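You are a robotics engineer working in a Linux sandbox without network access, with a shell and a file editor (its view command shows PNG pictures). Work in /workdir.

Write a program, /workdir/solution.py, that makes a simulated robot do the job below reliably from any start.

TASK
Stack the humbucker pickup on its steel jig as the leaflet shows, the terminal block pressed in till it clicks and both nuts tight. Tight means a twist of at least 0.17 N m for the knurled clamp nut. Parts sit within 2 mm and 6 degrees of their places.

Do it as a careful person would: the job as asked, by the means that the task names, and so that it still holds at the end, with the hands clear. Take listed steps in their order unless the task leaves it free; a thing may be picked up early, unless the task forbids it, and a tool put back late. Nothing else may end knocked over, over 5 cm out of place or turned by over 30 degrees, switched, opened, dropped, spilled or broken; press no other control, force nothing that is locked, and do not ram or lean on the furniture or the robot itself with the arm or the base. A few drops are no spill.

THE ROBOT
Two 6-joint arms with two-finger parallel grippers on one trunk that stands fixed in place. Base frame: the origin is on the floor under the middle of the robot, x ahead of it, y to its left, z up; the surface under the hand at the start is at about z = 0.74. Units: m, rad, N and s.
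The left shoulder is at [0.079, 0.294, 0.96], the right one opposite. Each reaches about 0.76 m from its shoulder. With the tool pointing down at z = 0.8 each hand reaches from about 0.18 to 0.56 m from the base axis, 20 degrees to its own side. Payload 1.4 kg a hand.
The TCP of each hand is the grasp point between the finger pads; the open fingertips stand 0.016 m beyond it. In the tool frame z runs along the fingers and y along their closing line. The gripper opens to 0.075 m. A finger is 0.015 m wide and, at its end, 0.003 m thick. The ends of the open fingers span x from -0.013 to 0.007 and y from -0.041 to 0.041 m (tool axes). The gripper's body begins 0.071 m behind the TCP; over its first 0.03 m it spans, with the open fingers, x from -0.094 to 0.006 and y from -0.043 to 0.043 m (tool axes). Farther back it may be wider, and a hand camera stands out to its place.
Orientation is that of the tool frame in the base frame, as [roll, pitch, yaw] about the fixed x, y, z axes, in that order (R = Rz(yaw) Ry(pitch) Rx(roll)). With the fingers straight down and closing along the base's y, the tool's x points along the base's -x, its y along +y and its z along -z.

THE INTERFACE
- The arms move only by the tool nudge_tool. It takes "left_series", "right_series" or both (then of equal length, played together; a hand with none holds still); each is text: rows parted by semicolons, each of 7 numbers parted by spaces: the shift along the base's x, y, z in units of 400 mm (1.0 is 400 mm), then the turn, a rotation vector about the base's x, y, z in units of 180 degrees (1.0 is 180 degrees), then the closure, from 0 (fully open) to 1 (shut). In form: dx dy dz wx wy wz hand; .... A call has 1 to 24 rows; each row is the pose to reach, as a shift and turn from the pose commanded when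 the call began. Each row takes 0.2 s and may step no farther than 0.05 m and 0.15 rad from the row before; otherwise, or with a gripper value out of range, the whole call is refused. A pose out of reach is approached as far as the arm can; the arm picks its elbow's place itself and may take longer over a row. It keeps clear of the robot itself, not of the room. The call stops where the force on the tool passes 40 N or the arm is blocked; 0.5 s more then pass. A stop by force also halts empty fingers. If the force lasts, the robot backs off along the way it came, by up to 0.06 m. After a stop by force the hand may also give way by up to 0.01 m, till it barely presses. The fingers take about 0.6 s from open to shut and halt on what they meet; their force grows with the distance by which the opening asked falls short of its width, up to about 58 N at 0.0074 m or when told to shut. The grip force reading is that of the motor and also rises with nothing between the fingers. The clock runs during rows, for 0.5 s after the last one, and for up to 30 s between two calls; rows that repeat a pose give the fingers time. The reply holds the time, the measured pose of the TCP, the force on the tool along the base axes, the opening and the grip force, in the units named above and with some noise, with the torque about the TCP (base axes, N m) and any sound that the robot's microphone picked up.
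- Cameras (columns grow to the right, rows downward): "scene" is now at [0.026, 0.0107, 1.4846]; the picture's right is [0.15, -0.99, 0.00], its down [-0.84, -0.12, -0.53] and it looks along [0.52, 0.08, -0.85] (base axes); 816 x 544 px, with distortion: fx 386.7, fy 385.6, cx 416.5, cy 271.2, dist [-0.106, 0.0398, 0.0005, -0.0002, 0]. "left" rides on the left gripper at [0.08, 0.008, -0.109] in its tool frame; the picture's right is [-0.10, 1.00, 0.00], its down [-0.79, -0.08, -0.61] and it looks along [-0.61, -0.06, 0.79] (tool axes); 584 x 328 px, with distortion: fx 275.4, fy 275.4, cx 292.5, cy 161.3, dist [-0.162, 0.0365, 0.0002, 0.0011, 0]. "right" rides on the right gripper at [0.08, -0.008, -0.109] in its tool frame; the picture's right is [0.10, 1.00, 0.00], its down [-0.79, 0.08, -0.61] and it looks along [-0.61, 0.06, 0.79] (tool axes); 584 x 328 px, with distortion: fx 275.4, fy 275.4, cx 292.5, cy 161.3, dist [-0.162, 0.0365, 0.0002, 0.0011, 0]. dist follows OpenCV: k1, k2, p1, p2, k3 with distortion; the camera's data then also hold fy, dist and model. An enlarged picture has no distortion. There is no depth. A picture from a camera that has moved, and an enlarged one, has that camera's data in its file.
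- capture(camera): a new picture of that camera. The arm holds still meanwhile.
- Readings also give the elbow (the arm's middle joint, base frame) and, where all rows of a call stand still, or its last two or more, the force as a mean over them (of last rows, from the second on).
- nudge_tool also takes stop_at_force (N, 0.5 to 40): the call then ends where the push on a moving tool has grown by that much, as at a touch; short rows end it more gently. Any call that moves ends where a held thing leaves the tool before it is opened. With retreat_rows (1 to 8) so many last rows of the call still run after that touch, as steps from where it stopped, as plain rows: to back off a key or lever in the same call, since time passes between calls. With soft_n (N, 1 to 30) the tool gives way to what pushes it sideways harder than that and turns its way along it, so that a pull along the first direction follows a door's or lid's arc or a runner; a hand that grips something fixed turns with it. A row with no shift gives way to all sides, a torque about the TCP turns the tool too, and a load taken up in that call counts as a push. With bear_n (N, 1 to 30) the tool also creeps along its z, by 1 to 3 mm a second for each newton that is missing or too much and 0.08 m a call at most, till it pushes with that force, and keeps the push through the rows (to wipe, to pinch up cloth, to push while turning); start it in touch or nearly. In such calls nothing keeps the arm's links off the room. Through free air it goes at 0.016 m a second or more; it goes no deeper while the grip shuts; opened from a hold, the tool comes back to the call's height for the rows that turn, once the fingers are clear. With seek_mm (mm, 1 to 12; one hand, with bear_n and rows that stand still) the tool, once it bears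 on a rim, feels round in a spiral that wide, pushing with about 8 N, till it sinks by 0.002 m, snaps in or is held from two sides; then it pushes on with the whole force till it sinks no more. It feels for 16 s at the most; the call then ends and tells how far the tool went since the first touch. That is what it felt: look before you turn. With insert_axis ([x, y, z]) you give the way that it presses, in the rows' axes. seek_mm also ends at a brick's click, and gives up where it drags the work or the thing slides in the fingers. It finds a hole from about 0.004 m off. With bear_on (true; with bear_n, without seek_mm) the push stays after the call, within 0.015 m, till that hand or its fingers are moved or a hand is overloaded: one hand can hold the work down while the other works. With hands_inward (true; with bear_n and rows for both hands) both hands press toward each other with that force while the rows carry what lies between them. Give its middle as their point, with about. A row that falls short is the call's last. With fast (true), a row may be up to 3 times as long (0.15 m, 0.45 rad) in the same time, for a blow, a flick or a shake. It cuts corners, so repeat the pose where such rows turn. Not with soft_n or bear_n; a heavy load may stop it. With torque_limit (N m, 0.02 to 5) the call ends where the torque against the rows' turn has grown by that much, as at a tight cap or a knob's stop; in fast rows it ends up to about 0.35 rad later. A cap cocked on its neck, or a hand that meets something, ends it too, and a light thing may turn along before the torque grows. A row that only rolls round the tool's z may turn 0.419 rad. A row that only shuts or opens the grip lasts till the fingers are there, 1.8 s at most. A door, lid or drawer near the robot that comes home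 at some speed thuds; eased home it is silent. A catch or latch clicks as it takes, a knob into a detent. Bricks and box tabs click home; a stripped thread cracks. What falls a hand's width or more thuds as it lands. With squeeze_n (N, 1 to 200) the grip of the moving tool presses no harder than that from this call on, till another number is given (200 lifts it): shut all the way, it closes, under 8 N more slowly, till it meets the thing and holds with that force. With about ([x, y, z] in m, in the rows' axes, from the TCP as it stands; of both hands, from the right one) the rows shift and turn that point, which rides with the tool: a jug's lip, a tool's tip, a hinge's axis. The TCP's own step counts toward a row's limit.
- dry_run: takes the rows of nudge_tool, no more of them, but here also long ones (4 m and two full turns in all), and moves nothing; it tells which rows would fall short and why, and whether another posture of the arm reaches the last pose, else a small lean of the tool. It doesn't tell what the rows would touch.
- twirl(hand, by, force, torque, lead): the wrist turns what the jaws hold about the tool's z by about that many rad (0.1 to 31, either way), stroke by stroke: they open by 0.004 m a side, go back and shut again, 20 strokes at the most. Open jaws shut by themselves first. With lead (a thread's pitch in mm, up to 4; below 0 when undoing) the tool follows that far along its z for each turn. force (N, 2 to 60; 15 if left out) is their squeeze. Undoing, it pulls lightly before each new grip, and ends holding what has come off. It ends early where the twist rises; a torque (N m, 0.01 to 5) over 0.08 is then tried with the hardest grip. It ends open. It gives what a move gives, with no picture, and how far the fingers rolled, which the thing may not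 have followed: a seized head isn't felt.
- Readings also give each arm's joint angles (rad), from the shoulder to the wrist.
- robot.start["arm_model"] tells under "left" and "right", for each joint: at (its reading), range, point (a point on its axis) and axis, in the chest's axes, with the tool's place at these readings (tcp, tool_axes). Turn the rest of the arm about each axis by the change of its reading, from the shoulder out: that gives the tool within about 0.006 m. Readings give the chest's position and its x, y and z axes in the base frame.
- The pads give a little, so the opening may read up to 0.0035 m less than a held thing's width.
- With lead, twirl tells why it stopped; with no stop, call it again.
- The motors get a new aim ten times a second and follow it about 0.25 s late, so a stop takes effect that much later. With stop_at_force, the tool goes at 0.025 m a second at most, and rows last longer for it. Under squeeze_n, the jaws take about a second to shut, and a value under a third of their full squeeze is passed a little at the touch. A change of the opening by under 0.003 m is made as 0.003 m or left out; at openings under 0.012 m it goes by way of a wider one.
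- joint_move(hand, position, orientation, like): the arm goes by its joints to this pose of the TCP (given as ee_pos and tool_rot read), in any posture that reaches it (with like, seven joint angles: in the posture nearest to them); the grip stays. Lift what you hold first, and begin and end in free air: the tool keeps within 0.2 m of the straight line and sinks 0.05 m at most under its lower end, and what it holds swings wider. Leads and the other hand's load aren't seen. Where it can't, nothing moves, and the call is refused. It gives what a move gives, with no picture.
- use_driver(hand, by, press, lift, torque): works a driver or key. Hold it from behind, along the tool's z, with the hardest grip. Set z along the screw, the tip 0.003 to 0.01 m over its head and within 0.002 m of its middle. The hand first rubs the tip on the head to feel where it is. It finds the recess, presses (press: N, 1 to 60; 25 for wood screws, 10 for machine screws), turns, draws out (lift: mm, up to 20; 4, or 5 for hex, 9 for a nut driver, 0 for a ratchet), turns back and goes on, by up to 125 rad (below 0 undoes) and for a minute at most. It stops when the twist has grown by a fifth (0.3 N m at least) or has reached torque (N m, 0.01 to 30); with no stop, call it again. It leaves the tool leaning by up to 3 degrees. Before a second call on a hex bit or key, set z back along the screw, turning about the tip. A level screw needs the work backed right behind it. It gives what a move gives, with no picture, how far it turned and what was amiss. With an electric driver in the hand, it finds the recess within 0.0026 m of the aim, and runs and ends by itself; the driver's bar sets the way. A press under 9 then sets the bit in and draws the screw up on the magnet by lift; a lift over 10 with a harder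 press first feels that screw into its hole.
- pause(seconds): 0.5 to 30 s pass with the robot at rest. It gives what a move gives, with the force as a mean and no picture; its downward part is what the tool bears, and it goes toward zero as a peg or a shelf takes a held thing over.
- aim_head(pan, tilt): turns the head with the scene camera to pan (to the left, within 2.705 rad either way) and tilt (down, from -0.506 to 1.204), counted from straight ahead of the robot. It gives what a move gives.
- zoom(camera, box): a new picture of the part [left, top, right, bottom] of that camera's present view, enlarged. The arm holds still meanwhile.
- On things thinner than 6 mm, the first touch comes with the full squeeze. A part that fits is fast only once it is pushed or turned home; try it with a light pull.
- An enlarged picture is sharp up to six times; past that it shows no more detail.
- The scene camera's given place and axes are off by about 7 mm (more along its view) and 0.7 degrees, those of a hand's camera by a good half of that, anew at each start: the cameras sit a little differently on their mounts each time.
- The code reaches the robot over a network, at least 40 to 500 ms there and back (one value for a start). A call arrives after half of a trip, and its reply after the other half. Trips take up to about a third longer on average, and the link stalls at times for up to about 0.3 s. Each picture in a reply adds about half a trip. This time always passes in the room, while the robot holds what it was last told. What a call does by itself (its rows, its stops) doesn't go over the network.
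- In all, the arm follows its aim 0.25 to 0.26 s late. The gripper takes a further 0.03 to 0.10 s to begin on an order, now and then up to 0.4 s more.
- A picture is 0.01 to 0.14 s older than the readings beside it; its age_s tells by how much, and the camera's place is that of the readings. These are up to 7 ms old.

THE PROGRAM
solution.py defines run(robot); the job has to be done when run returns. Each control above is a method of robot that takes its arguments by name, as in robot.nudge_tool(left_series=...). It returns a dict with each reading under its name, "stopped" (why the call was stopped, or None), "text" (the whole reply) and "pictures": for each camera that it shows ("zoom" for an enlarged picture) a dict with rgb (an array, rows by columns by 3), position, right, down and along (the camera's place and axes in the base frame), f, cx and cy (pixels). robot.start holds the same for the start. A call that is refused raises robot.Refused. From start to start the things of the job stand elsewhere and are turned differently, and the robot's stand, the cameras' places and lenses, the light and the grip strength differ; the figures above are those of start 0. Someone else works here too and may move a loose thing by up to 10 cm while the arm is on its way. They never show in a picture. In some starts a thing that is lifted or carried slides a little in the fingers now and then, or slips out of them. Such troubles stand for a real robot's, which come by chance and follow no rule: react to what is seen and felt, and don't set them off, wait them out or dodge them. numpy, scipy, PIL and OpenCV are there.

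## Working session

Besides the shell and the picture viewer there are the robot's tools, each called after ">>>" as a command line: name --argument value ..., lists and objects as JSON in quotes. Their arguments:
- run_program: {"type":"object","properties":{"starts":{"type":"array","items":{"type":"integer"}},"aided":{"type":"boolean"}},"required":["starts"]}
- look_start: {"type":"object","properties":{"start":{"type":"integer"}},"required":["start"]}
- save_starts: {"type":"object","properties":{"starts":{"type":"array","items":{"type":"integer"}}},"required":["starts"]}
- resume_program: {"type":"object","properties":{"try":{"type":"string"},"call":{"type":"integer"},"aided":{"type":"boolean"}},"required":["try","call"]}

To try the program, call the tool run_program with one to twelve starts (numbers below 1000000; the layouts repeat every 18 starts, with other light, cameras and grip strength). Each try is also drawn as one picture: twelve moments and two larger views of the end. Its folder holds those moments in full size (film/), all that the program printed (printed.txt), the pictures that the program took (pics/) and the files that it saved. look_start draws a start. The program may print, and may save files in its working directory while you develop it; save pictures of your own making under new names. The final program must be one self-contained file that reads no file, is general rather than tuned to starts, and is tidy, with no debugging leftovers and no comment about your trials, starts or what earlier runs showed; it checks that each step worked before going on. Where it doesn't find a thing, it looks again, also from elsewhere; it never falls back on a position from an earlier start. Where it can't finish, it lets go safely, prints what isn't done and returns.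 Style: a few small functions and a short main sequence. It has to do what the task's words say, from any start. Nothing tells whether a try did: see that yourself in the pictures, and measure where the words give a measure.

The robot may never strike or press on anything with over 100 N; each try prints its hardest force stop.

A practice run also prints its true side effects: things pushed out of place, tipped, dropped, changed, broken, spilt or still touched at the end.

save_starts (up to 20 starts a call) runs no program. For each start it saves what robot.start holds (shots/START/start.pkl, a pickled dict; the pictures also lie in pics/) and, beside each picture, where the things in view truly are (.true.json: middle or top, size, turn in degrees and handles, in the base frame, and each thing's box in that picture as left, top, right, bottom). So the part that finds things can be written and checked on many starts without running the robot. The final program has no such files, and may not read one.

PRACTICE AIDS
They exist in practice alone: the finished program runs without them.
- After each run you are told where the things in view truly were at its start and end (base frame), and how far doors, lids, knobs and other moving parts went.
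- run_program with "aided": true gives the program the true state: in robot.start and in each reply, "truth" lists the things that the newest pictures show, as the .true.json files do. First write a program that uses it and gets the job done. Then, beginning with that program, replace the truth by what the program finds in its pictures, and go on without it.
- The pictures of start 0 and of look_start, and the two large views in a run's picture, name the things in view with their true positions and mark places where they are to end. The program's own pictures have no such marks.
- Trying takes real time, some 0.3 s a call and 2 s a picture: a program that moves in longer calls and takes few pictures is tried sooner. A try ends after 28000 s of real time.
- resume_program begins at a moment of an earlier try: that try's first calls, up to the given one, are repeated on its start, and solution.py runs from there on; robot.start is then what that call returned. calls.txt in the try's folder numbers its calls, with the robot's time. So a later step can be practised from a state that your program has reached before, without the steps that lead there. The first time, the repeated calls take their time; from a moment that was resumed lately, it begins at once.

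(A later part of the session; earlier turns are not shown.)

View /tmp/sheet0.png

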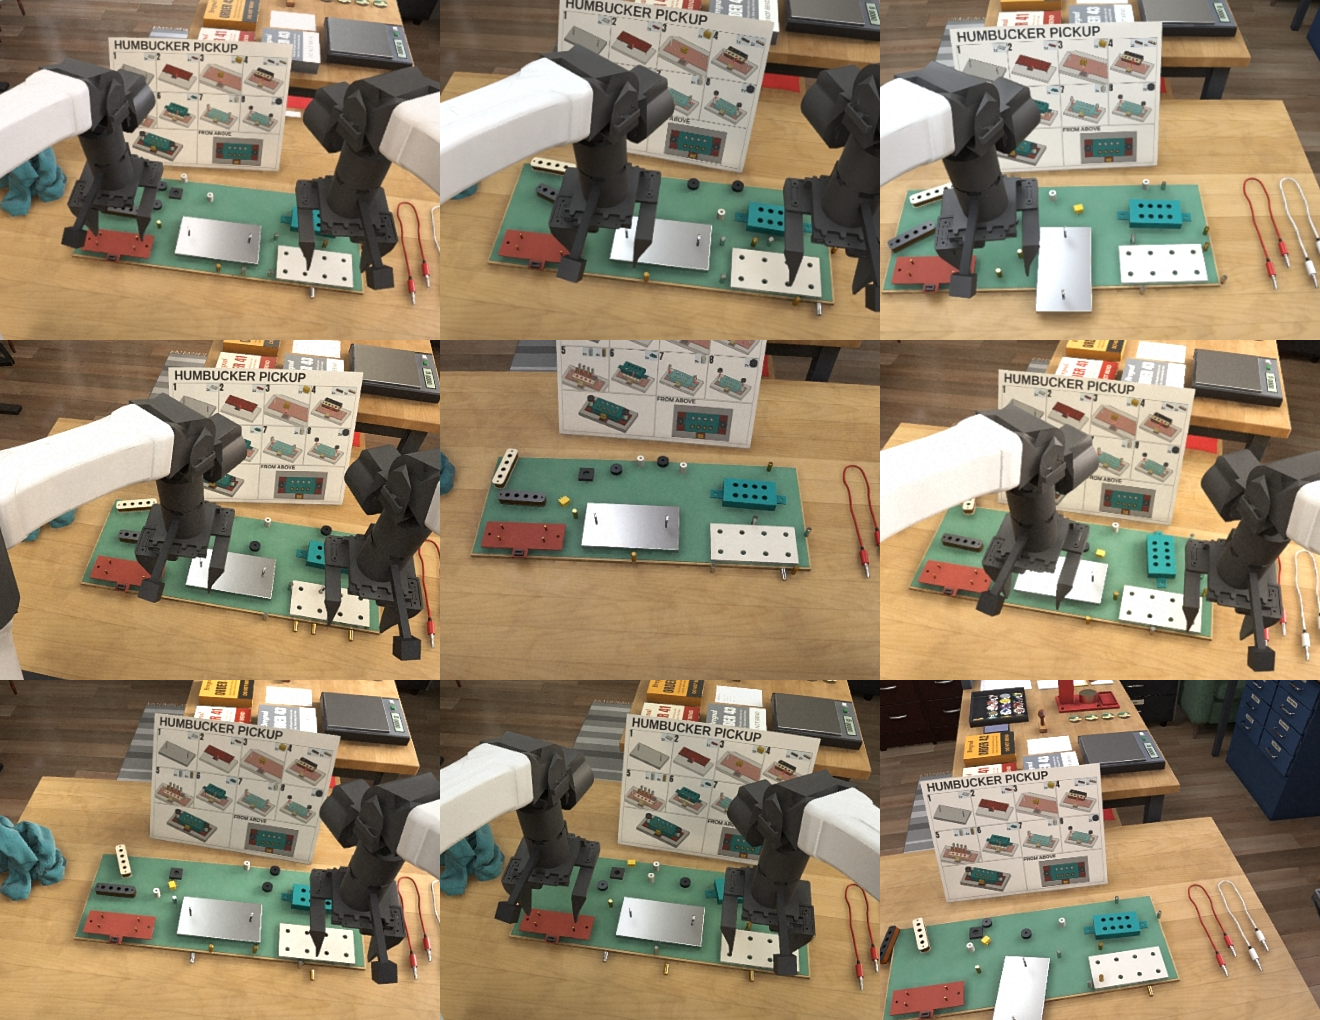

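View /tmp/sheet1.png

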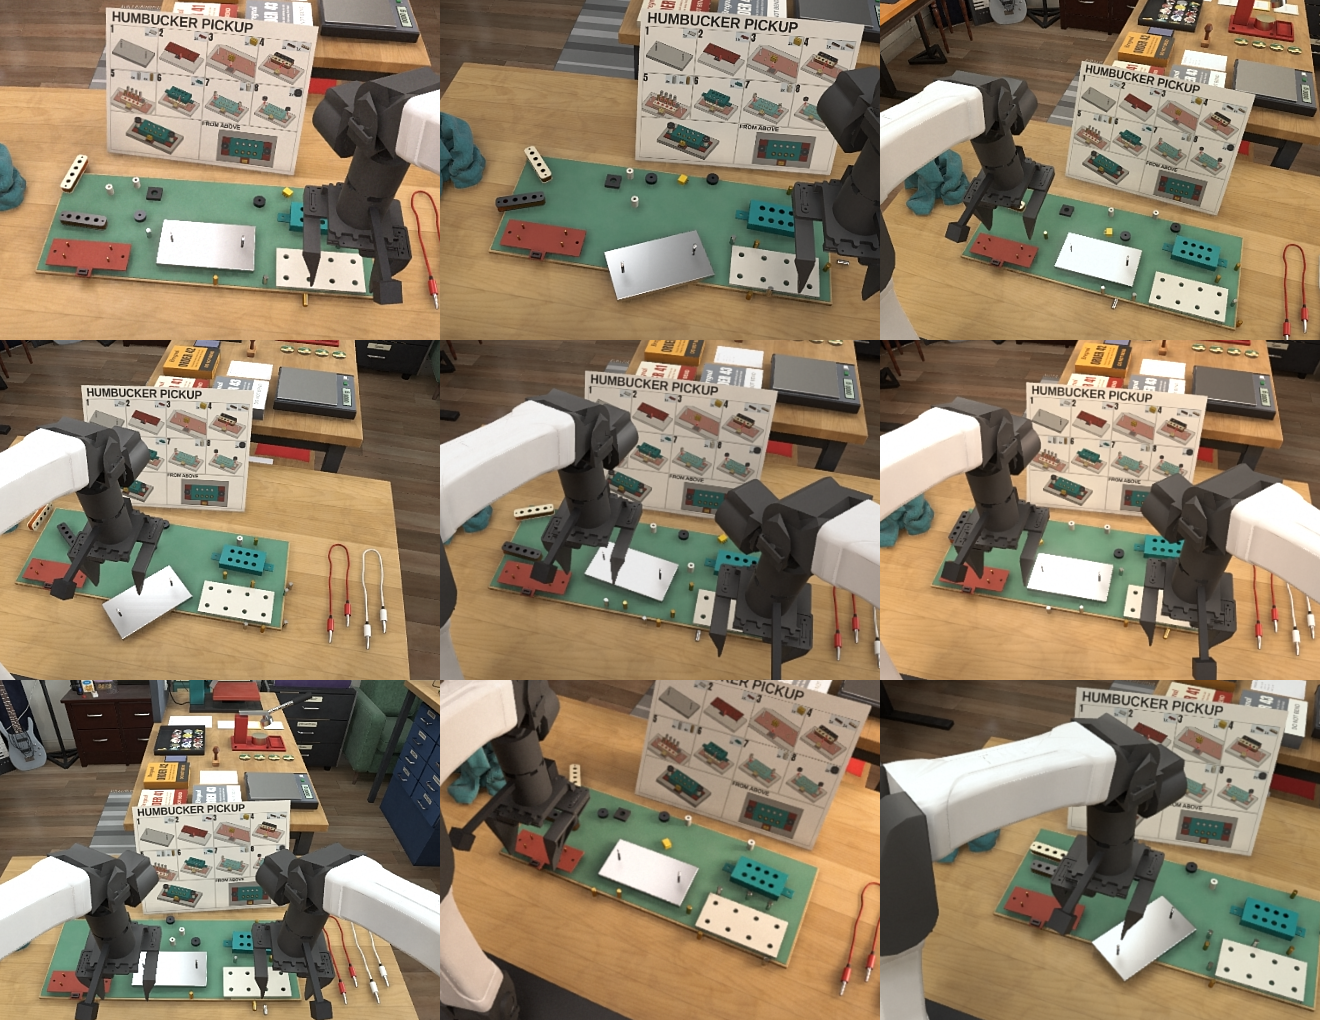

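```bash
cd /workdir; python3 - <<'EOF'
import json,glob
for s in range(18):
    T={}
    for c in ('scene','left','right'):
        for t in json.load(open(f'shots/{s}/pics/000_{c}.true.json'))['things']:
            T[(t['name'],tuple(t['centre']))]=t
    print('start',s)
    by={}
    for k,t in sorted(T.items()):
        by.setdefault(t['name'],[]).append(f"({t['centre'][0]*1000:.0f},{t['centre'][1]*1000:.0f},{t['centre'][2]*1000:.0f} {t['yaw']:.0f}"+(f" T{t['tilt']}" if t['tilt'] else '')+")")
    print('  '+'; '.join(n.split()[-1]+' '+''.join(v) for n,v in by.items()))
S=set()
for f in glob.glob('shots/*/pics/*.true.json'):
    for t in json.load(open(f))['things']: S.add((t['name'],tuple(t['size']),tuple(t.keys())))
for s in sorted(S): print(s)
EOF
cat > solution.py <<'EOF'
import numpy as np
def run(robot):
    s=robot.start
    rows=lambda d:';'.join(' '.join(f'{v:.4f}' for v in [*(np.array(d)*(i+1)/12/.4),0,0,0,0]) for i in range(12))
    r=robot.nudge_tool(left_series=rows(np.array([.22,.47,1.0])-s['left_ee_pos']),right_series=rows(np.array([.22,-.47,1.0])-s['right_ee_pos']))
    print(r['text'], r['pictures'].keys())
    robot.capture(camera='scene')
    for n,b in enumerate([[310,60,510,200],[316,80,406,140],[400,80,490,140],[316,115,406,175],[400,115,490,175],[320,150,410,210],[405,150,495,210],[270,190,400,300],[370,190,500,310],[460,210,600,340]]):
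        r=robot.zoom(camera='scene',box=b)
EOF
```

```text
start 0
  sleeve (590,86,761 -22)(640,158,761 -34); nut (552,207,757 102); plate (426,270,768 -90); coil (525,290,759 -93)(604,295,759 -3); cover (555,-160,761 -93); piece (383,-160,745 91 T90)(405,-11,762 153)(405,42,762 -178)(407,-68,762 -48)(495,189,762 76)(497,-184,762 -171)(501,-75,762 122)(514,-275,751 46); jig (475,50,776 -90)
start 1
  sleeve (553,-56,761 -129)(604,91,761 1); nut (624,3,757 52); plate (426,270,768 -90); coil (553,270,759 68)(631,297,759 84); cover (555,-160,761 -93); piece (383,-241,745 91 T90)(390,-200,751 17)(398,69,762 -31)(412,-66,762 -54)(491,-62,762 120)(497,-121,762 13)(502,-151,762 5)(509,-277,751 -56); jig (475,50,776 -90)
start 2
  sleeve (607,48,761 -125)(633,-149,761 128); nut (632,125,757 102); plate (426,270,768 -90); coil (513,327,759 -57)(618,302,759 112); cover (555,-160,761 -93); piece (387,-120,751 81)(405,-276,751 77)(424,145,762 72)(465,108,762 -110)(473,-252,762 134)(494,-110,762 64)(510,-258,762 114)(628,-187,762 -100); jig (435,23,775 179 T1)
start 3
  sleeve (626,-10,761 -32)(635,158,761 -119); nut (555,10,757 34); plate (426,270,768 -90); coil (529,271,759 91)(622,304,759 -74); cover (555,-160,761 -93); piece (381,-97,745 90 T90)(382,-210,745 -91 T90)(382,-134,745 90 T90)(388,-34,751 -46)(463,-77,762 -72)(467,-145,763 39 T29)(502,-172,762 -13)(569,-263,762 -109); jig (475,50,776 -90)
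start 4
  sleeve (666,-28,761 9)(680,60,761 -171); nut (684,14,757 176); plate (476,270,768 -90); coil (575,290,759 -93)(652,339,759 171); cover (605,-160,761 -93); piece (433,-217,745 -86 T90)(436,-86,751 137)(440,-237,751 86)(447,59,762 12)(519,-267,762 95)(538,178,762 90)(540,-166,762 38)(679,-207,762 35); jig (515,68,776 90)
start 5
  sleeve (574,292,761 -63)(630,60,761 -21); nut (535,280,757 -21); plate (426,370,768 -90); coil (525,390,759 -93)(657,418,757 -166 T11); cover (569,-49,761 -172); piece (390,-51,751 -18)(390,78,751 -126)(450,32,762 -93)(492,-148,762 107)(533,-140,762 -175)(557,-143,762 110)(558,-182,745 180 T90)(632,-113,762 43); jig (475,150,776 -90)
start 6
  sleeve (529,204,761 124)(634,3,761 27); nut (578,-50,757 56); plate (426,270,768 -90); coil (527,303,759 -90)(617,306,759 23); cover (555,-160,761 -93); piece (371,-155,745 -88 T90)(381,100,745 -91 T90)(387,-129,751 -170)(400,62,762 94)(408,-31,762 -174)(513,159,762 175)(609,-194,762 -90)(613,-227,762 -118); jig (475,50,776 -90)
start 7
  sleeve (589,89,761 148)(624,82,761 -138); nut (590,10,757 -90); plate (426,270,768 -90); coil (491,384,754 174 T37)(668,358,752 -90 T90); cover (585,-113,761 -77); piece (372,25,745 90 T90)(381,154,745 90 T90)(383,-149,745 93 T90)(404,51,762 -106)(492,-137,762 134)(493,-278,751 165)(503,166,762 86)(620,-214,762 -136); jig (475,50,776 -90)
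start 8
  sleeve (550,180,761 -22)(585,-36,761 -136); nut (569,51,757 31); plate (426,270,768 -90); coil (596,380,756 165 T20)(608,300,759 -165); cover (555,-160,761 -93); piece (381,-199,745 -91 T90)(411,-73,762 -94)(420,-100,762 49)(487,162,762 165)(497,-18,762 32)(502,-113,762 92)(568,-269,762 179)(631,-178,762 69); jig (412,72,774 167 T2)
start 9
  sleeve (593,263,761 -9)(616,211,761 122); nut (533,189,757 29); plate (426,270,768 -90); coil (513,300,759 -95)(633,349,759 -10); cover (555,-160,761 -93); piece (383,-136,745 89 T90)(401,28,762 12)(409,-61,762 -120)(435,-282,745 -178 T90)(491,164,762 -73)(498,-201,762 97)(533,-257,762 103)(625,-188,762 -143); jig (475,50,776 -90)
start 10
  sleeve (547,116,761 119)(616,139,761 8); nut (613,94,757 -99); plate (426,270,768 -90); coil (511,340,759 -70)(611,335,759 41); cover (555,-160,761 -93); piece (387,-120,751 -126)(396,-153,762 42)(462,-257,762 38)(488,-125,762 -178)(489,-295,745 -2 T90)(491,-81,762 -166)(610,-242,762 -175)(630,-188,762 -9); jig (417,48,776 116)
start 11
  sleeve (617,160,761 -135)(640,52,761 -76); nut (557,108,757 139)(617,-3,757 2); plate (426,370,768 -90); coil (575,424,759 -96); cover (555,-60,761 -93); piece (383,87,745 -93 T90)(400,119,762 -41)(403,51,762 63)(410,-175,751 80)(449,-157,762 -71)(498,-117,762 86)(502,290,762 -37)(543,-157,762 27); jig (475,150,776 -90)
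start 12
  sleeve (612,56,761 -158); nut (556,266,757 175)(630,253,757 146); plate (426,470,768 -90); coil (546,483,759 -130)(607,597,752 173 T90); cover (555,40,761 -93); piece (388,-29,751 24)(388,9,751 92)(409,-76,751 -122)(483,-69,762 -71)(490,8,762 40)(502,74,762 57)(508,-79,751 165)(615,16,762 -128); jig (402,234,774 -45 T4)
start 13
  sleeve (530,44,761 102)(622,147,761 47); nut (637,367,757 -86); plate (425,370,768 -90); coil (495,424,759 -96)(614,441,759 -66); cover (555,-60,761 -93); piece (381,4,745 90 T90)(389,86,751 -42)(389,115,751 177)(407,199,762 -30)(409,160,762 84)(410,61,762 163)(471,-184,745 -180 T90)(482,35,762 96); jig (498,168,776 80)
start 14
  sleeve (624,182,761 -144)(629,93,761 -98); nut (631,278,757 -126); plate (426,370,768 -90); coil (570,460,759 178)(642,397,759 12); cover (599,-56,761 93); piece (383,-79,745 76 T90)(387,180,751 -14)(388,10,751 117)(397,109,762 172)(421,-157,762 -79)(487,-169,762 -129)(510,40,762 -151)(517,-185,745 -1 T90); jig (475,150,776 -90)
start 15
  sleeve (558,100,761 155)(592,77,761 1); nut (634,112,757 10); plate (426,320,768 -90); coil (504,278,759 -85)(668,382,752 92 T90); cover (555,-110,761 -93); piece (371,-129,745 91 T90)(382,-104,745 91 T90)(401,45,762 41)(489,-183,762 9)(498,-227,751 142)(501,-63,762 -112)(504,-155,762 17)(621,-127,762 -92); jig (475,100,776 -90)
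start 16
  sleeve (628,82,761 63)(634,228,761 82); nut (625,281,757 74); plate (426,470,768 -90); coil (525,490,759 -93)(650,522,758 32 T13); cover (555,40,761 -93); piece (388,-28,751 -148)(388,103,751 158)(390,331,751 56)(402,280,762 103)(425,141,762 20)(491,103,762 -17)(499,2,762 -14)(504,46,762 -173); jig (475,250,776 -90)
start 17
  sleeve (602,-38,761 -43)(632,138,761 -31); nut (575,116,757 -56); plate (426,270,768 -90); coil (525,290,759 -93)(572,311,759 85); cover (555,-160,761 -93); piece (386,-80,751 39)(413,-68,762 97)(453,-53,762 -140)(480,-54,762 47)(488,-141,762 -172)(495,-208,762 -170)(562,-268,762 -113)(631,-202,762 -128); jig (436,63,776 -34)
('clamp sleeve', (0.014, 0.014, 0.02), ('name', 'centre', 'size', 'yaw', 'tilt', 'foot_top_z'))
('clamp sleeve', (0.014, 0.014, 0.02), ('name', 'centre', 'size', 'yaw', 'tilt', 'foot_top_z', 'box'))
('knurled clamp nut', (0.025, 0.025, 0.012), ('name', 'centre', 'size', 'yaw', 'tilt', 'foot_top_z'))
('knurled clamp nut', (0.025, 0.025, 0.012), ('name', 'centre', 'size', 'yaw', 'tilt', 'foot_top_z', 'box'))
('pickup base plate', (0.154, 0.077, 0.016), ('name', 'centre', 'size', 'yaw', 'tilt', 'foot_top_z'))
('pickup base plate', (0.154, 0.077, 0.016), ('name', 'centre', 'size', 'yaw', 'tilt', 'foot_top_z', 'box'))
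('pickup coil', (0.096, 0.024, 0.016), ('name', 'centre', 'size', 'yaw', 'tilt', 'foot_top_z'))
('pickup coil', (0.096, 0.024, 0.016), ('name', 'centre', 'size', 'yaw', 'tilt', 'foot_top_z', 'box'))
('pickup cover', (0.152, 0.058, 0.02), ('name', 'centre', 'size', 'yaw', 'tilt', 'foot_top_z'))
('pickup cover', (0.152, 0.058, 0.02), ('name', 'centre', 'size', 'yaw', 'tilt', 'foot_top_z', 'box'))
('pole piece', (0.01, 0.009, 0.023), ('name', 'centre', 'size', 'yaw', 'tilt', 'foot_top_z'))
('pole piece', (0.01, 0.009, 0.023), ('name', 'centre', 'size', 'yaw', 'tilt', 'foot_top_z', 'box'))
('potting jig', (0.18, 0.1, 0.05), ('name', 'centre', 'size', 'yaw', 'tilt', 'foot_top_z'))
('potting jig', (0.18, 0.1, 0.05), ('name', 'centre', 'size', 'yaw', 'tilt', 'foot_top_z', 'box'))
```

>>> run_program --starts '[0]' --aided true

```text
start 0: the program ran to its end; ended at 7 s after 12 calls; force stops 0; side effects: none; picture: runs/003_start0/film.png
truly, at the start (base frame, m): potting jig middle [0.475, 0.05, 0.776], turned -90.0 degrees; pickup base plate middle [0.426, 0.27, 0.768], turned -90.0 degrees; pickup coil middle [0.604, 0.295, 0.759], turned -3.0 degrees; pole piece middle [0.495, 0.189, 0.762], turned 76.0 degrees; pole piece middle [0.405, 0.042, 0.762], turned -178.0 degrees; pole piece middle [0.497, -0.184, 0.762], turned -171.0 degrees; pole piece middle [0.514, -0.275, 0.751], turned 46.0 degrees; pickup coil middle [0.525, 0.29, 0.759], turned -93.0 degrees; pole piece middle [0.405, -0.011, 0.762], turned 153.0 degrees; pole piece middle [0.407, -0.068, 0.762], turned -48.0 degrees; pole piece middle [0.383, -0.16, 0.745], turned 91.0 degrees; pole piece middle [0.501, -0.075, 0.762], turned 122.0 degrees; pickup cover middle [0.555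, -0.16, 0.761], turned -93.0 degrees; clamp sleeve middle [0.64, 0.158, 0.761], turned -34.0 degrees; clamp sleeve middle [0.59, 0.086, 0.761], turned -22.0 degrees; knurled clamp nut middle [0.552, 0.207, 0.757], turned 102.0 degrees
truly, at the end (base frame, m): potting jig middle [0.475, 0.05, 0.776], turned -90.0 degrees; pickup base plate middle [0.426, 0.27, 0.768], turned -90.0 degrees; pickup coil middle [0.604, 0.295, 0.759], turned -3.0 degrees; pole piece middle [0.495, 0.189, 0.762], turned 76.0 degrees; pole piece middle [0.405, 0.042, 0.762], turned -178.0 degrees; pole piece middle [0.497, -0.184, 0.762], turned -171.0 degrees; pole piece middle [0.514, -0.275, 0.751], turned 46.0 degrees; pickup coil middle [0.525, 0.29, 0.759], turned -93.0 degrees; pole piece middle [0.405, -0.011, 0.762], turned 153.0 degrees; pole piece middle [0.407, -0.068, 0.762], turned -48.0 degrees; pole piece middle [0.383, -0.16, 0.745], turned 91.0 degrees; pole piece middle [0.501, -0.075, 0.762], turned 122.0 degrees; pickup cover middle [0.555, -0.16, 0.761], turned -93.0 degrees; clamp sleeve middle [0.64, 0.158, 0.761], turned -34.0 degrees; clamp sleeve middle [0.59, 0.086, 0.761], turned -22.0 degrees; knurled clamp nut middle [0.552, 0.207, 0.757], turned 102.0 degrees
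t: 3.1
left_ee_pos: [0.2181, 0.4702, 1.0003]
left_tool_rot: [3.134, -0.011, -3.14]
left_contact_force: [-0.2, -1.3, -0.9]
left_moment: [0.01, -0.01, 0.03]
left_gripper_width: 0.0751
left_grasp_force: 0.2
left_joint angles: [-0.693, -0.024, 0.0, 1.772, 1.398, 1.583, -0.691]
left_elbow: [0.07, 0.309, 1.2241]
right_ee_pos: [0.2213, -0.4726, 1.0004]
right_tool_rot: [-3.136, -0.011, -3.141]
right_contact_force: [-0.2, 1.5, -0.3]
right_moment: [-0.03, 0.03, -0.02]
right_gripper_width: 0.0751
right_grasp_force: 0.1
right_joint angles: [-0.693, -0.009, 0.0, 1.756, 1.4, 1.581, -0.693]
right_elbow: [0.074, -0.3109, 1.2241]
left joints allow a turn about the tool's z of: [1.396, -2.967]
right joints allow a turn about the tool's z of: [2.967, -1.396]
chest position: [0.0001, 0.0, 0.96]
chest axes: [[1.0, 0.0, 0.0], [0.0, 1.0, 0.0], [0.0, 0.0, 1.0]]
head pan, tilt: [0.147, 1.018] dict_keys([])
```

```bash
cd /workdir; ls runs runs/003_start0/pics; python3 - <<'EOF'
from PIL import Image
import glob
f=sorted(glob.glob('runs/003_start0/pics/*zoom.png'))
W=Image.new('RGB',(816*2,544*3))
for i,k in enumerate(f[1:7]): W.paste(Image.open(k),(816*(i%2),544*(i//2)))
W.save('/tmp/a.png')
W=Image.new('RGB',(816*2,544*2))
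for i,k in enumerate([f[7],f[9],f[8],f[0]]): W.paste(Image.open(k),(816*(i%2),544*(i//2)))
W.save('/tmp/b.png')
EOF
```

```text
runs:
001_start0
003_start0

runs/003_start0/pics:
000_left.json
000_left.png
000_right.json
000_right.png
000_scene.json
000_scene.png
002_scene.json
002_scene.png
003_zoom.json
003_zoom.png
004_zoom.json
004_zoom.png
005_zoom.json
005_zoom.png
006_zoom.json
006_zoom.png
007_zoom.json
007_zoom.png
008_zoom.json
008_zoom.png
009_zoom.json
009_zoom.png
010_zoom.json
010_zoom.png
011_zoom.json
011_zoom.png
012_zoom.json
012_zoom.png
```

View /tmp/a.png

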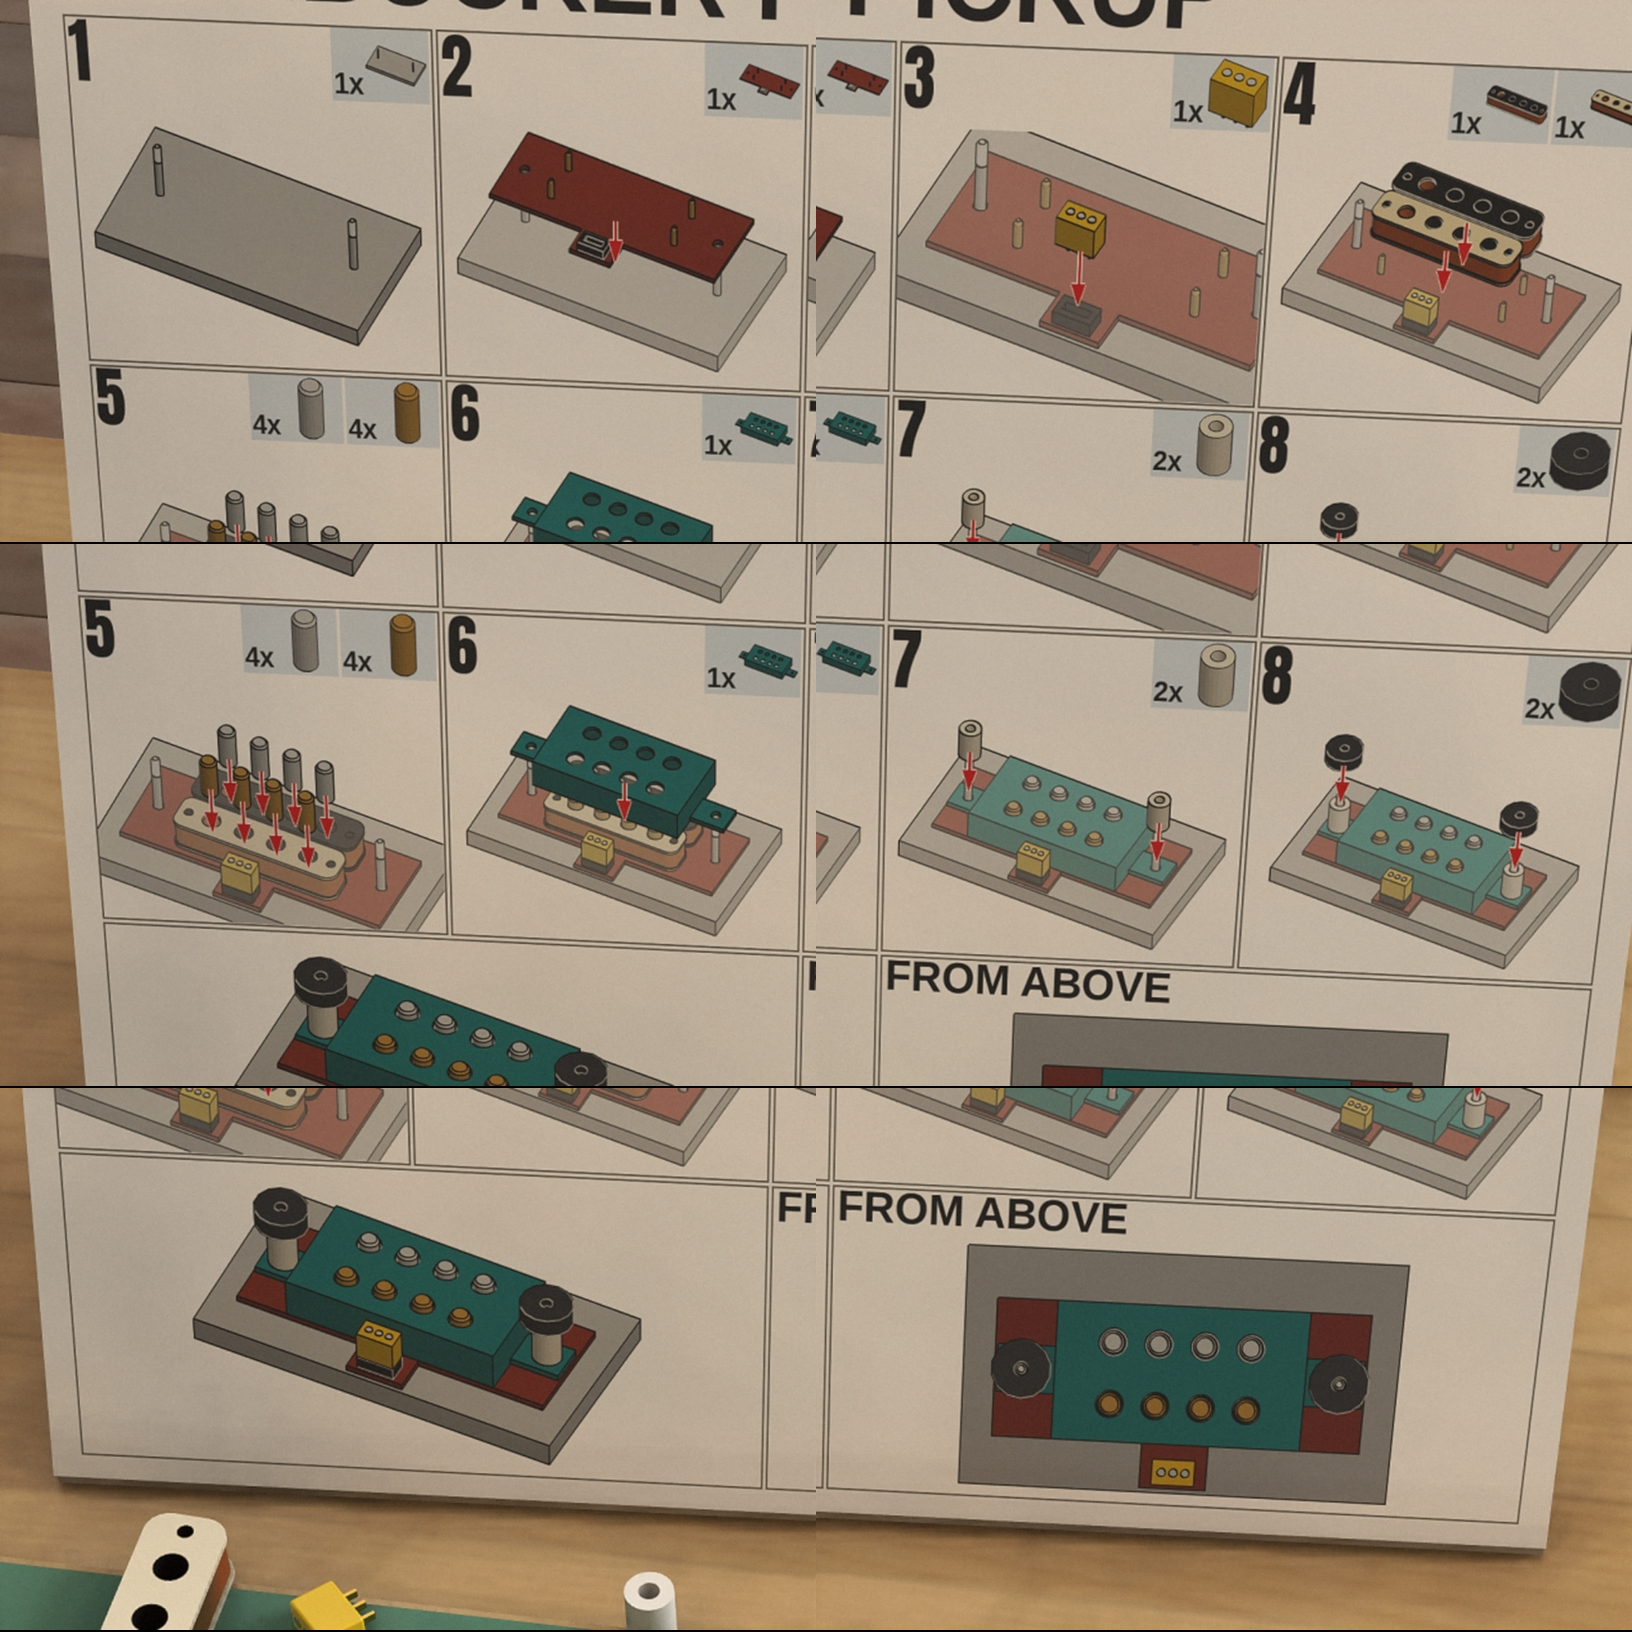

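View /tmp/b.png

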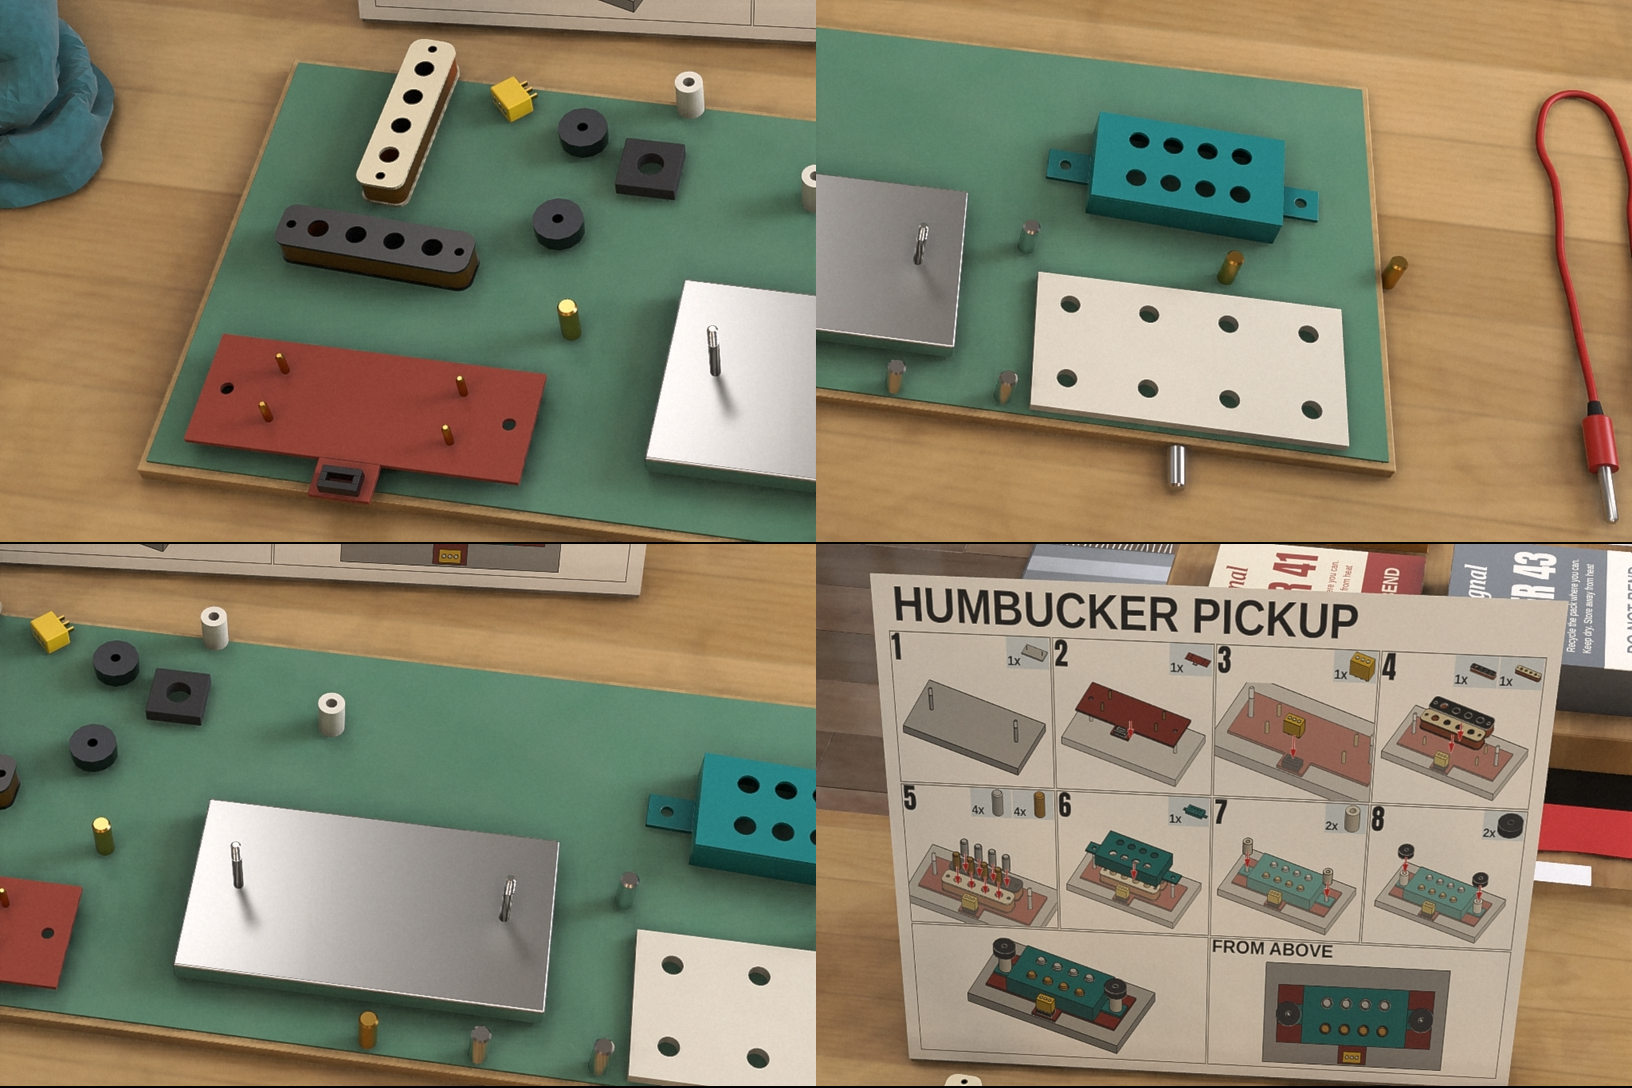

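```bash
cd /workdir; cat > solution.py <<'EOF'
import numpy as np, cv2, pickle
def run(robot):
    s=robot.start
    rows=lambda d:';'.join(' '.join(f'{v:.4f}' for v in [*(np.array(d)*(i+1)/14/.4),0,0,0,0]) for i in range(14))
    r=robot.nudge_tool(left_series=rows(np.array([.17,.50,1.0])-s['left_ee_pos']),right_series=rows(np.array([.17,-.50,1.0])-s['right_ee_pos']))
    y0=[t for t in s['truth'] if 'plate' in t['name']][0]['centre'][1]-0.22
    robot.aim_head(pan=float(np.arctan2(y0,.5)),tilt=0.98)
    r=robot.capture(camera='scene'); p=r['pictures']['scene']
    T=[r['truth']]
    R=np.array([p['right'],p['down'],p['along']])
    for x in (0.44,0.62):
      for y in (0.25,0,-0.25):
        c=R@(np.array([x,y0+y,.755])-p['position']); u,v=cv2.projectPoints(c[None],np.zeros(3),np.zeros(3),np.array([[p['f'],0,p['cx']],[0,p['fy'],p['cy']],[0,0,1]]),np.array(p['dist'],float))[0].ravel()
        w=p['f']*0.19
        r=robot.zoom(camera='scene',box=[int(u-w),int(v-w*2/3),int(u+w),int(v+w*2/3)])
        T.append(r.get('truth'))
    pickle.dump(T,open('truth.pkl','wb'))
EOF
```

```text
(no output)
```

>>> run_program --starts '[0,1,2]' --aided true

```text
start 0: the program ran to its end; ended at 7 s after 9 calls; force stops 0; side effects: none; picture: runs/004_start0/film.png
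truly, at the start (base frame, m): potting jig middle [0.475, 0.05, 0.776], turned -90.0 degrees; pickup base plate middle [0.426, 0.27, 0.768], turned -90.0 degrees; pickup coil middle [0.604, 0.295, 0.759], turned -3.0 degrees; pole piece middle [0.495, 0.189, 0.762], turned 76.0 degrees; pole piece middle [0.405, 0.042, 0.762], turned -178.0 degrees; pole piece middle [0.497, -0.184, 0.762], turned -171.0 degrees; pole piece middle [0.514, -0.275, 0.751], turned 46.0 degrees; pickup coil middle [0.525, 0.29, 0.759], turned -93.0 degrees; pole piece middle [0.405, -0.011, 0.762], turned 153.0 degrees; pole piece middle [0.407, -0.068, 0.762], turned -48.0 degrees; pole piece middle [0.383, -0.16, 0.745], turned 91.0 degrees; pole piece middle [0.501, -0.075, 0.762], turned 122.0 degrees; pickup cover middle [0.555, -0.16, 0.761], turned -93.0 degrees; clamp sleeve middle [0.64, 0.158, 0.761], turned -34.0 degrees; clamp sleeve middle [0.59, 0.086, 0.761], turned -22.0 degrees; knurled clamp nut middle [0.552, 0.207, 0.757], turned 102.0 degrees
truly, at the end (base frame, m): potting jig middle [0.475, 0.05, 0.776], turned -90.0 degrees; pickup base plate middle [0.426, 0.27, 0.768], turned -90.0 degrees; pickup coil middle [0.604, 0.295, 0.759], turned -3.0 degrees; pole piece middle [0.495, 0.189, 0.762], turned 76.0 degrees; pole piece middle [0.405, 0.042, 0.762], turned -178.0 degrees; pole piece middle [0.497, -0.184, 0.762], turned -171.0 degrees; pole piece middle [0.514, -0.275, 0.751], turned 46.0 degrees; pickup coil middle [0.525, 0.29, 0.759], turned -93.0 degrees; pole piece middle [0.405, -0.011, 0.762], turned 153.0 degrees; pole piece middle [0.407, -0.068, 0.762], turned -48.0 degrees; pole piece middle [0.383, -0.16, 0.745], turned 91.0 degrees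; pole piece middle [0.501, -0.075, 0.762], turned 122.0 degrees; pickup cover middle [0.555, -0.16, 0.761], turned -93.0 degrees; clamp sleeve middle [0.64, 0.158, 0.761], turned -34.0 degrees; clamp sleeve middle [0.59, 0.086, 0.761], turned -22.0 degrees; knurled clamp nut middle [0.552, 0.207, 0.757], turned 102.0 degrees

start 1: the program ran to its end; ended at 7 s after 9 calls; force stops 0; side effects: none; picture: runs/004_start1/film.png
truly, at the start (base frame, m): potting jig middle [0.475, 0.05, 0.776], turned -90.0 degrees; pickup base plate middle [0.426, 0.27, 0.768], turned -90.0 degrees; pickup coil middle [0.631, 0.297, 0.759], turned 84.0 degrees; pole piece middle [0.39, -0.2, 0.751], turned 17.0 degrees; pole piece middle [0.398, 0.069, 0.762], turned -31.0 degrees; pole piece middle [0.509, -0.277, 0.751], turned -56.0 degrees; pole piece middle [0.497, -0.121, 0.762], turned 13.0 degrees; pickup coil middle [0.553, 0.27, 0.759], turned 68.0 degrees; pole piece middle [0.491, -0.062, 0.762], turned 120.0 degrees; pole piece middle [0.412, -0.066, 0.762], turned -54.0 degrees; pole piece middle [0.383, -0.241, 0.745], turned 91.0 degrees; pole piece middle [0.502, -0.151, 0.762], turned 5.0 degrees; pickup cover middle [0.555, -0.16, 0.761], turned -93.0 degrees; clamp sleeve middle [0.553, -0.056, 0.761], turned -129.0 degrees; clamp sleeve middle [0.604, 0.091, 0.761], turned 1.0 degrees; knurled clamp nut middle [0.624, 0.003, 0.757], turned 52.0 degrees
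truly, at the end (base frame, m): potting jig middle [0.475, 0.05, 0.776], turned -90.0 degrees; pickup base plate middle [0.426, 0.27, 0.768], turned -90.0 degrees; pickup coil middle [0.631, 0.297, 0.759], turned 84.0 degrees; pole piece middle [0.39, -0.2, 0.751], turned 17.0 degrees; pole piece middle [0.398, 0.069, 0.762], turned -31.0 degrees; pole piece middle [0.509, -0.277, 0.751], turned -56.0 degrees; pole piece middle [0.497, -0.121, 0.762], turned 13.0 degrees; pickup coil middle [0.553, 0.27, 0.759], turned 68.0 degrees; pole piece middle [0.491, -0.062, 0.762], turned 120.0 degrees; pole piece middle [0.412, -0.066, 0.762], turned -54.0 degrees; pole piece middle [0.383, -0.241, 0.745], turned 91.0 degrees; pole piece middle [0.502, -0.151, 0.762], turned 5.0 degrees; pickup cover middle [0.555, -0.16, 0.761], turned -93.0 degrees; clamp sleeve middle [0.553, -0.056, 0.761], turned -129.0 degrees; clamp sleeve middle [0.604, 0.091, 0.761], turned 1.0 degrees; knurled clamp nut middle [0.624, 0.003, 0.757], turned 52.0 degrees

start 2: the program ran to its end; ended at 6 s after 9 calls; force stops 0; side effects: none; picture: runs/004_start2/film.png
truly, at the start (base frame, m): potting jig middle [0.435, 0.023, 0.775], turned 179.0 degrees; pickup base plate middle [0.426, 0.27, 0.768], turned -90.0 degrees; pickup coil middle [0.618, 0.302, 0.759], turned 112.0 degrees; pole piece middle [0.424, 0.145, 0.762], turned 72.0 degrees; pole piece middle [0.465, 0.108, 0.762], turned -110.0 degrees; pole piece middle [0.473, -0.252, 0.762], turned 134.0 degrees; pole piece middle [0.51, -0.258, 0.762], turned 114.0 degrees; pickup coil middle [0.513, 0.327, 0.759], turned -57.0 degrees; pole piece middle [0.387, -0.12, 0.751], turned 81.0 degrees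; pole piece middle [0.628, -0.187, 0.762], turned -100.0 degrees; pole piece middle [0.494, -0.11, 0.762], turned 64.0 degrees; pole piece middle [0.405, -0.276, 0.751], turned 77.0 degrees; pickup cover middle [0.555, -0.16, 0.761], turned -93.0 degrees; clamp sleeve middle [0.607, 0.048, 0.761], turned -125.0 degrees; clamp sleeve middle [0.633, -0.149, 0.761], turned 128.0 degrees; knurled clamp nut middle [0.632, 0.125, 0.757], turned 102.0 degrees
truly, at the end (base frame, m): potting jig middle [0.435, 0.023, 0.775], turned 179.0 degrees; pickup base plate middle [0.426, 0.27, 0.768], turned -90.0 degrees; pickup coil middle [0.618, 0.302, 0.759], turned 112.0 degrees; pole piece middle [0.424, 0.145, 0.762], turned 72.0 degrees; pole piece middle [0.465, 0.108, 0.762], turned -110.0 degrees; pole piece middle [0.473, -0.252, 0.762], turned 134.0 degrees; pole piece middle [0.51, -0.258, 0.762], turned 114.0 degrees; pickup coil middle [0.513, 0.327, 0.759], turned -57.0 degrees; pole piece middle [0.387, -0.12, 0.751], turned 81.0 degrees; pole piece middle [0.628, -0.187, 0.762], turned -100.0 degrees; pole piece middle [0.494, -0.11, 0.762], turned 64.0 degrees; pole piece middle [0.405, -0.276, 0.751], turned 77.0 degrees; pickup cover middle [0.555, -0.16, 0.761], turned -93.0 degrees; clamp sleeve middle [0.607, 0.048, 0.761], turned -125.0 degrees; clamp sleeve middle [0.633, -0.149, 0.761], turned 128.0 degrees; knurled clamp nut middle [0.632, 0.125, 0.757], turned 102.0 degrees
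```

```bash
cd /workdir; ls runs runs/*start1 runs/*start1/pics
```

```text
runs:
001_start0
003_start0
004_start0
004_start1
004_start2

runs/004_start1:
calls.txt
film
film.png
pics
printed.txt
solution.py
truth.pkl

runs/004_start1/pics:
000_left.json
000_left.png
000_right.json
000_right.png
000_scene.json
000_scene.png
003_scene.json
003_scene.png
004_zoom.json
004_zoom.png
005_zoom.json
005_zoom.png
006_zoom.json
006_zoom.png
007_zoom.json
007_zoom.png
008_zoom.json
008_zoom.png
009_zoom.json
009_zoom.png
```

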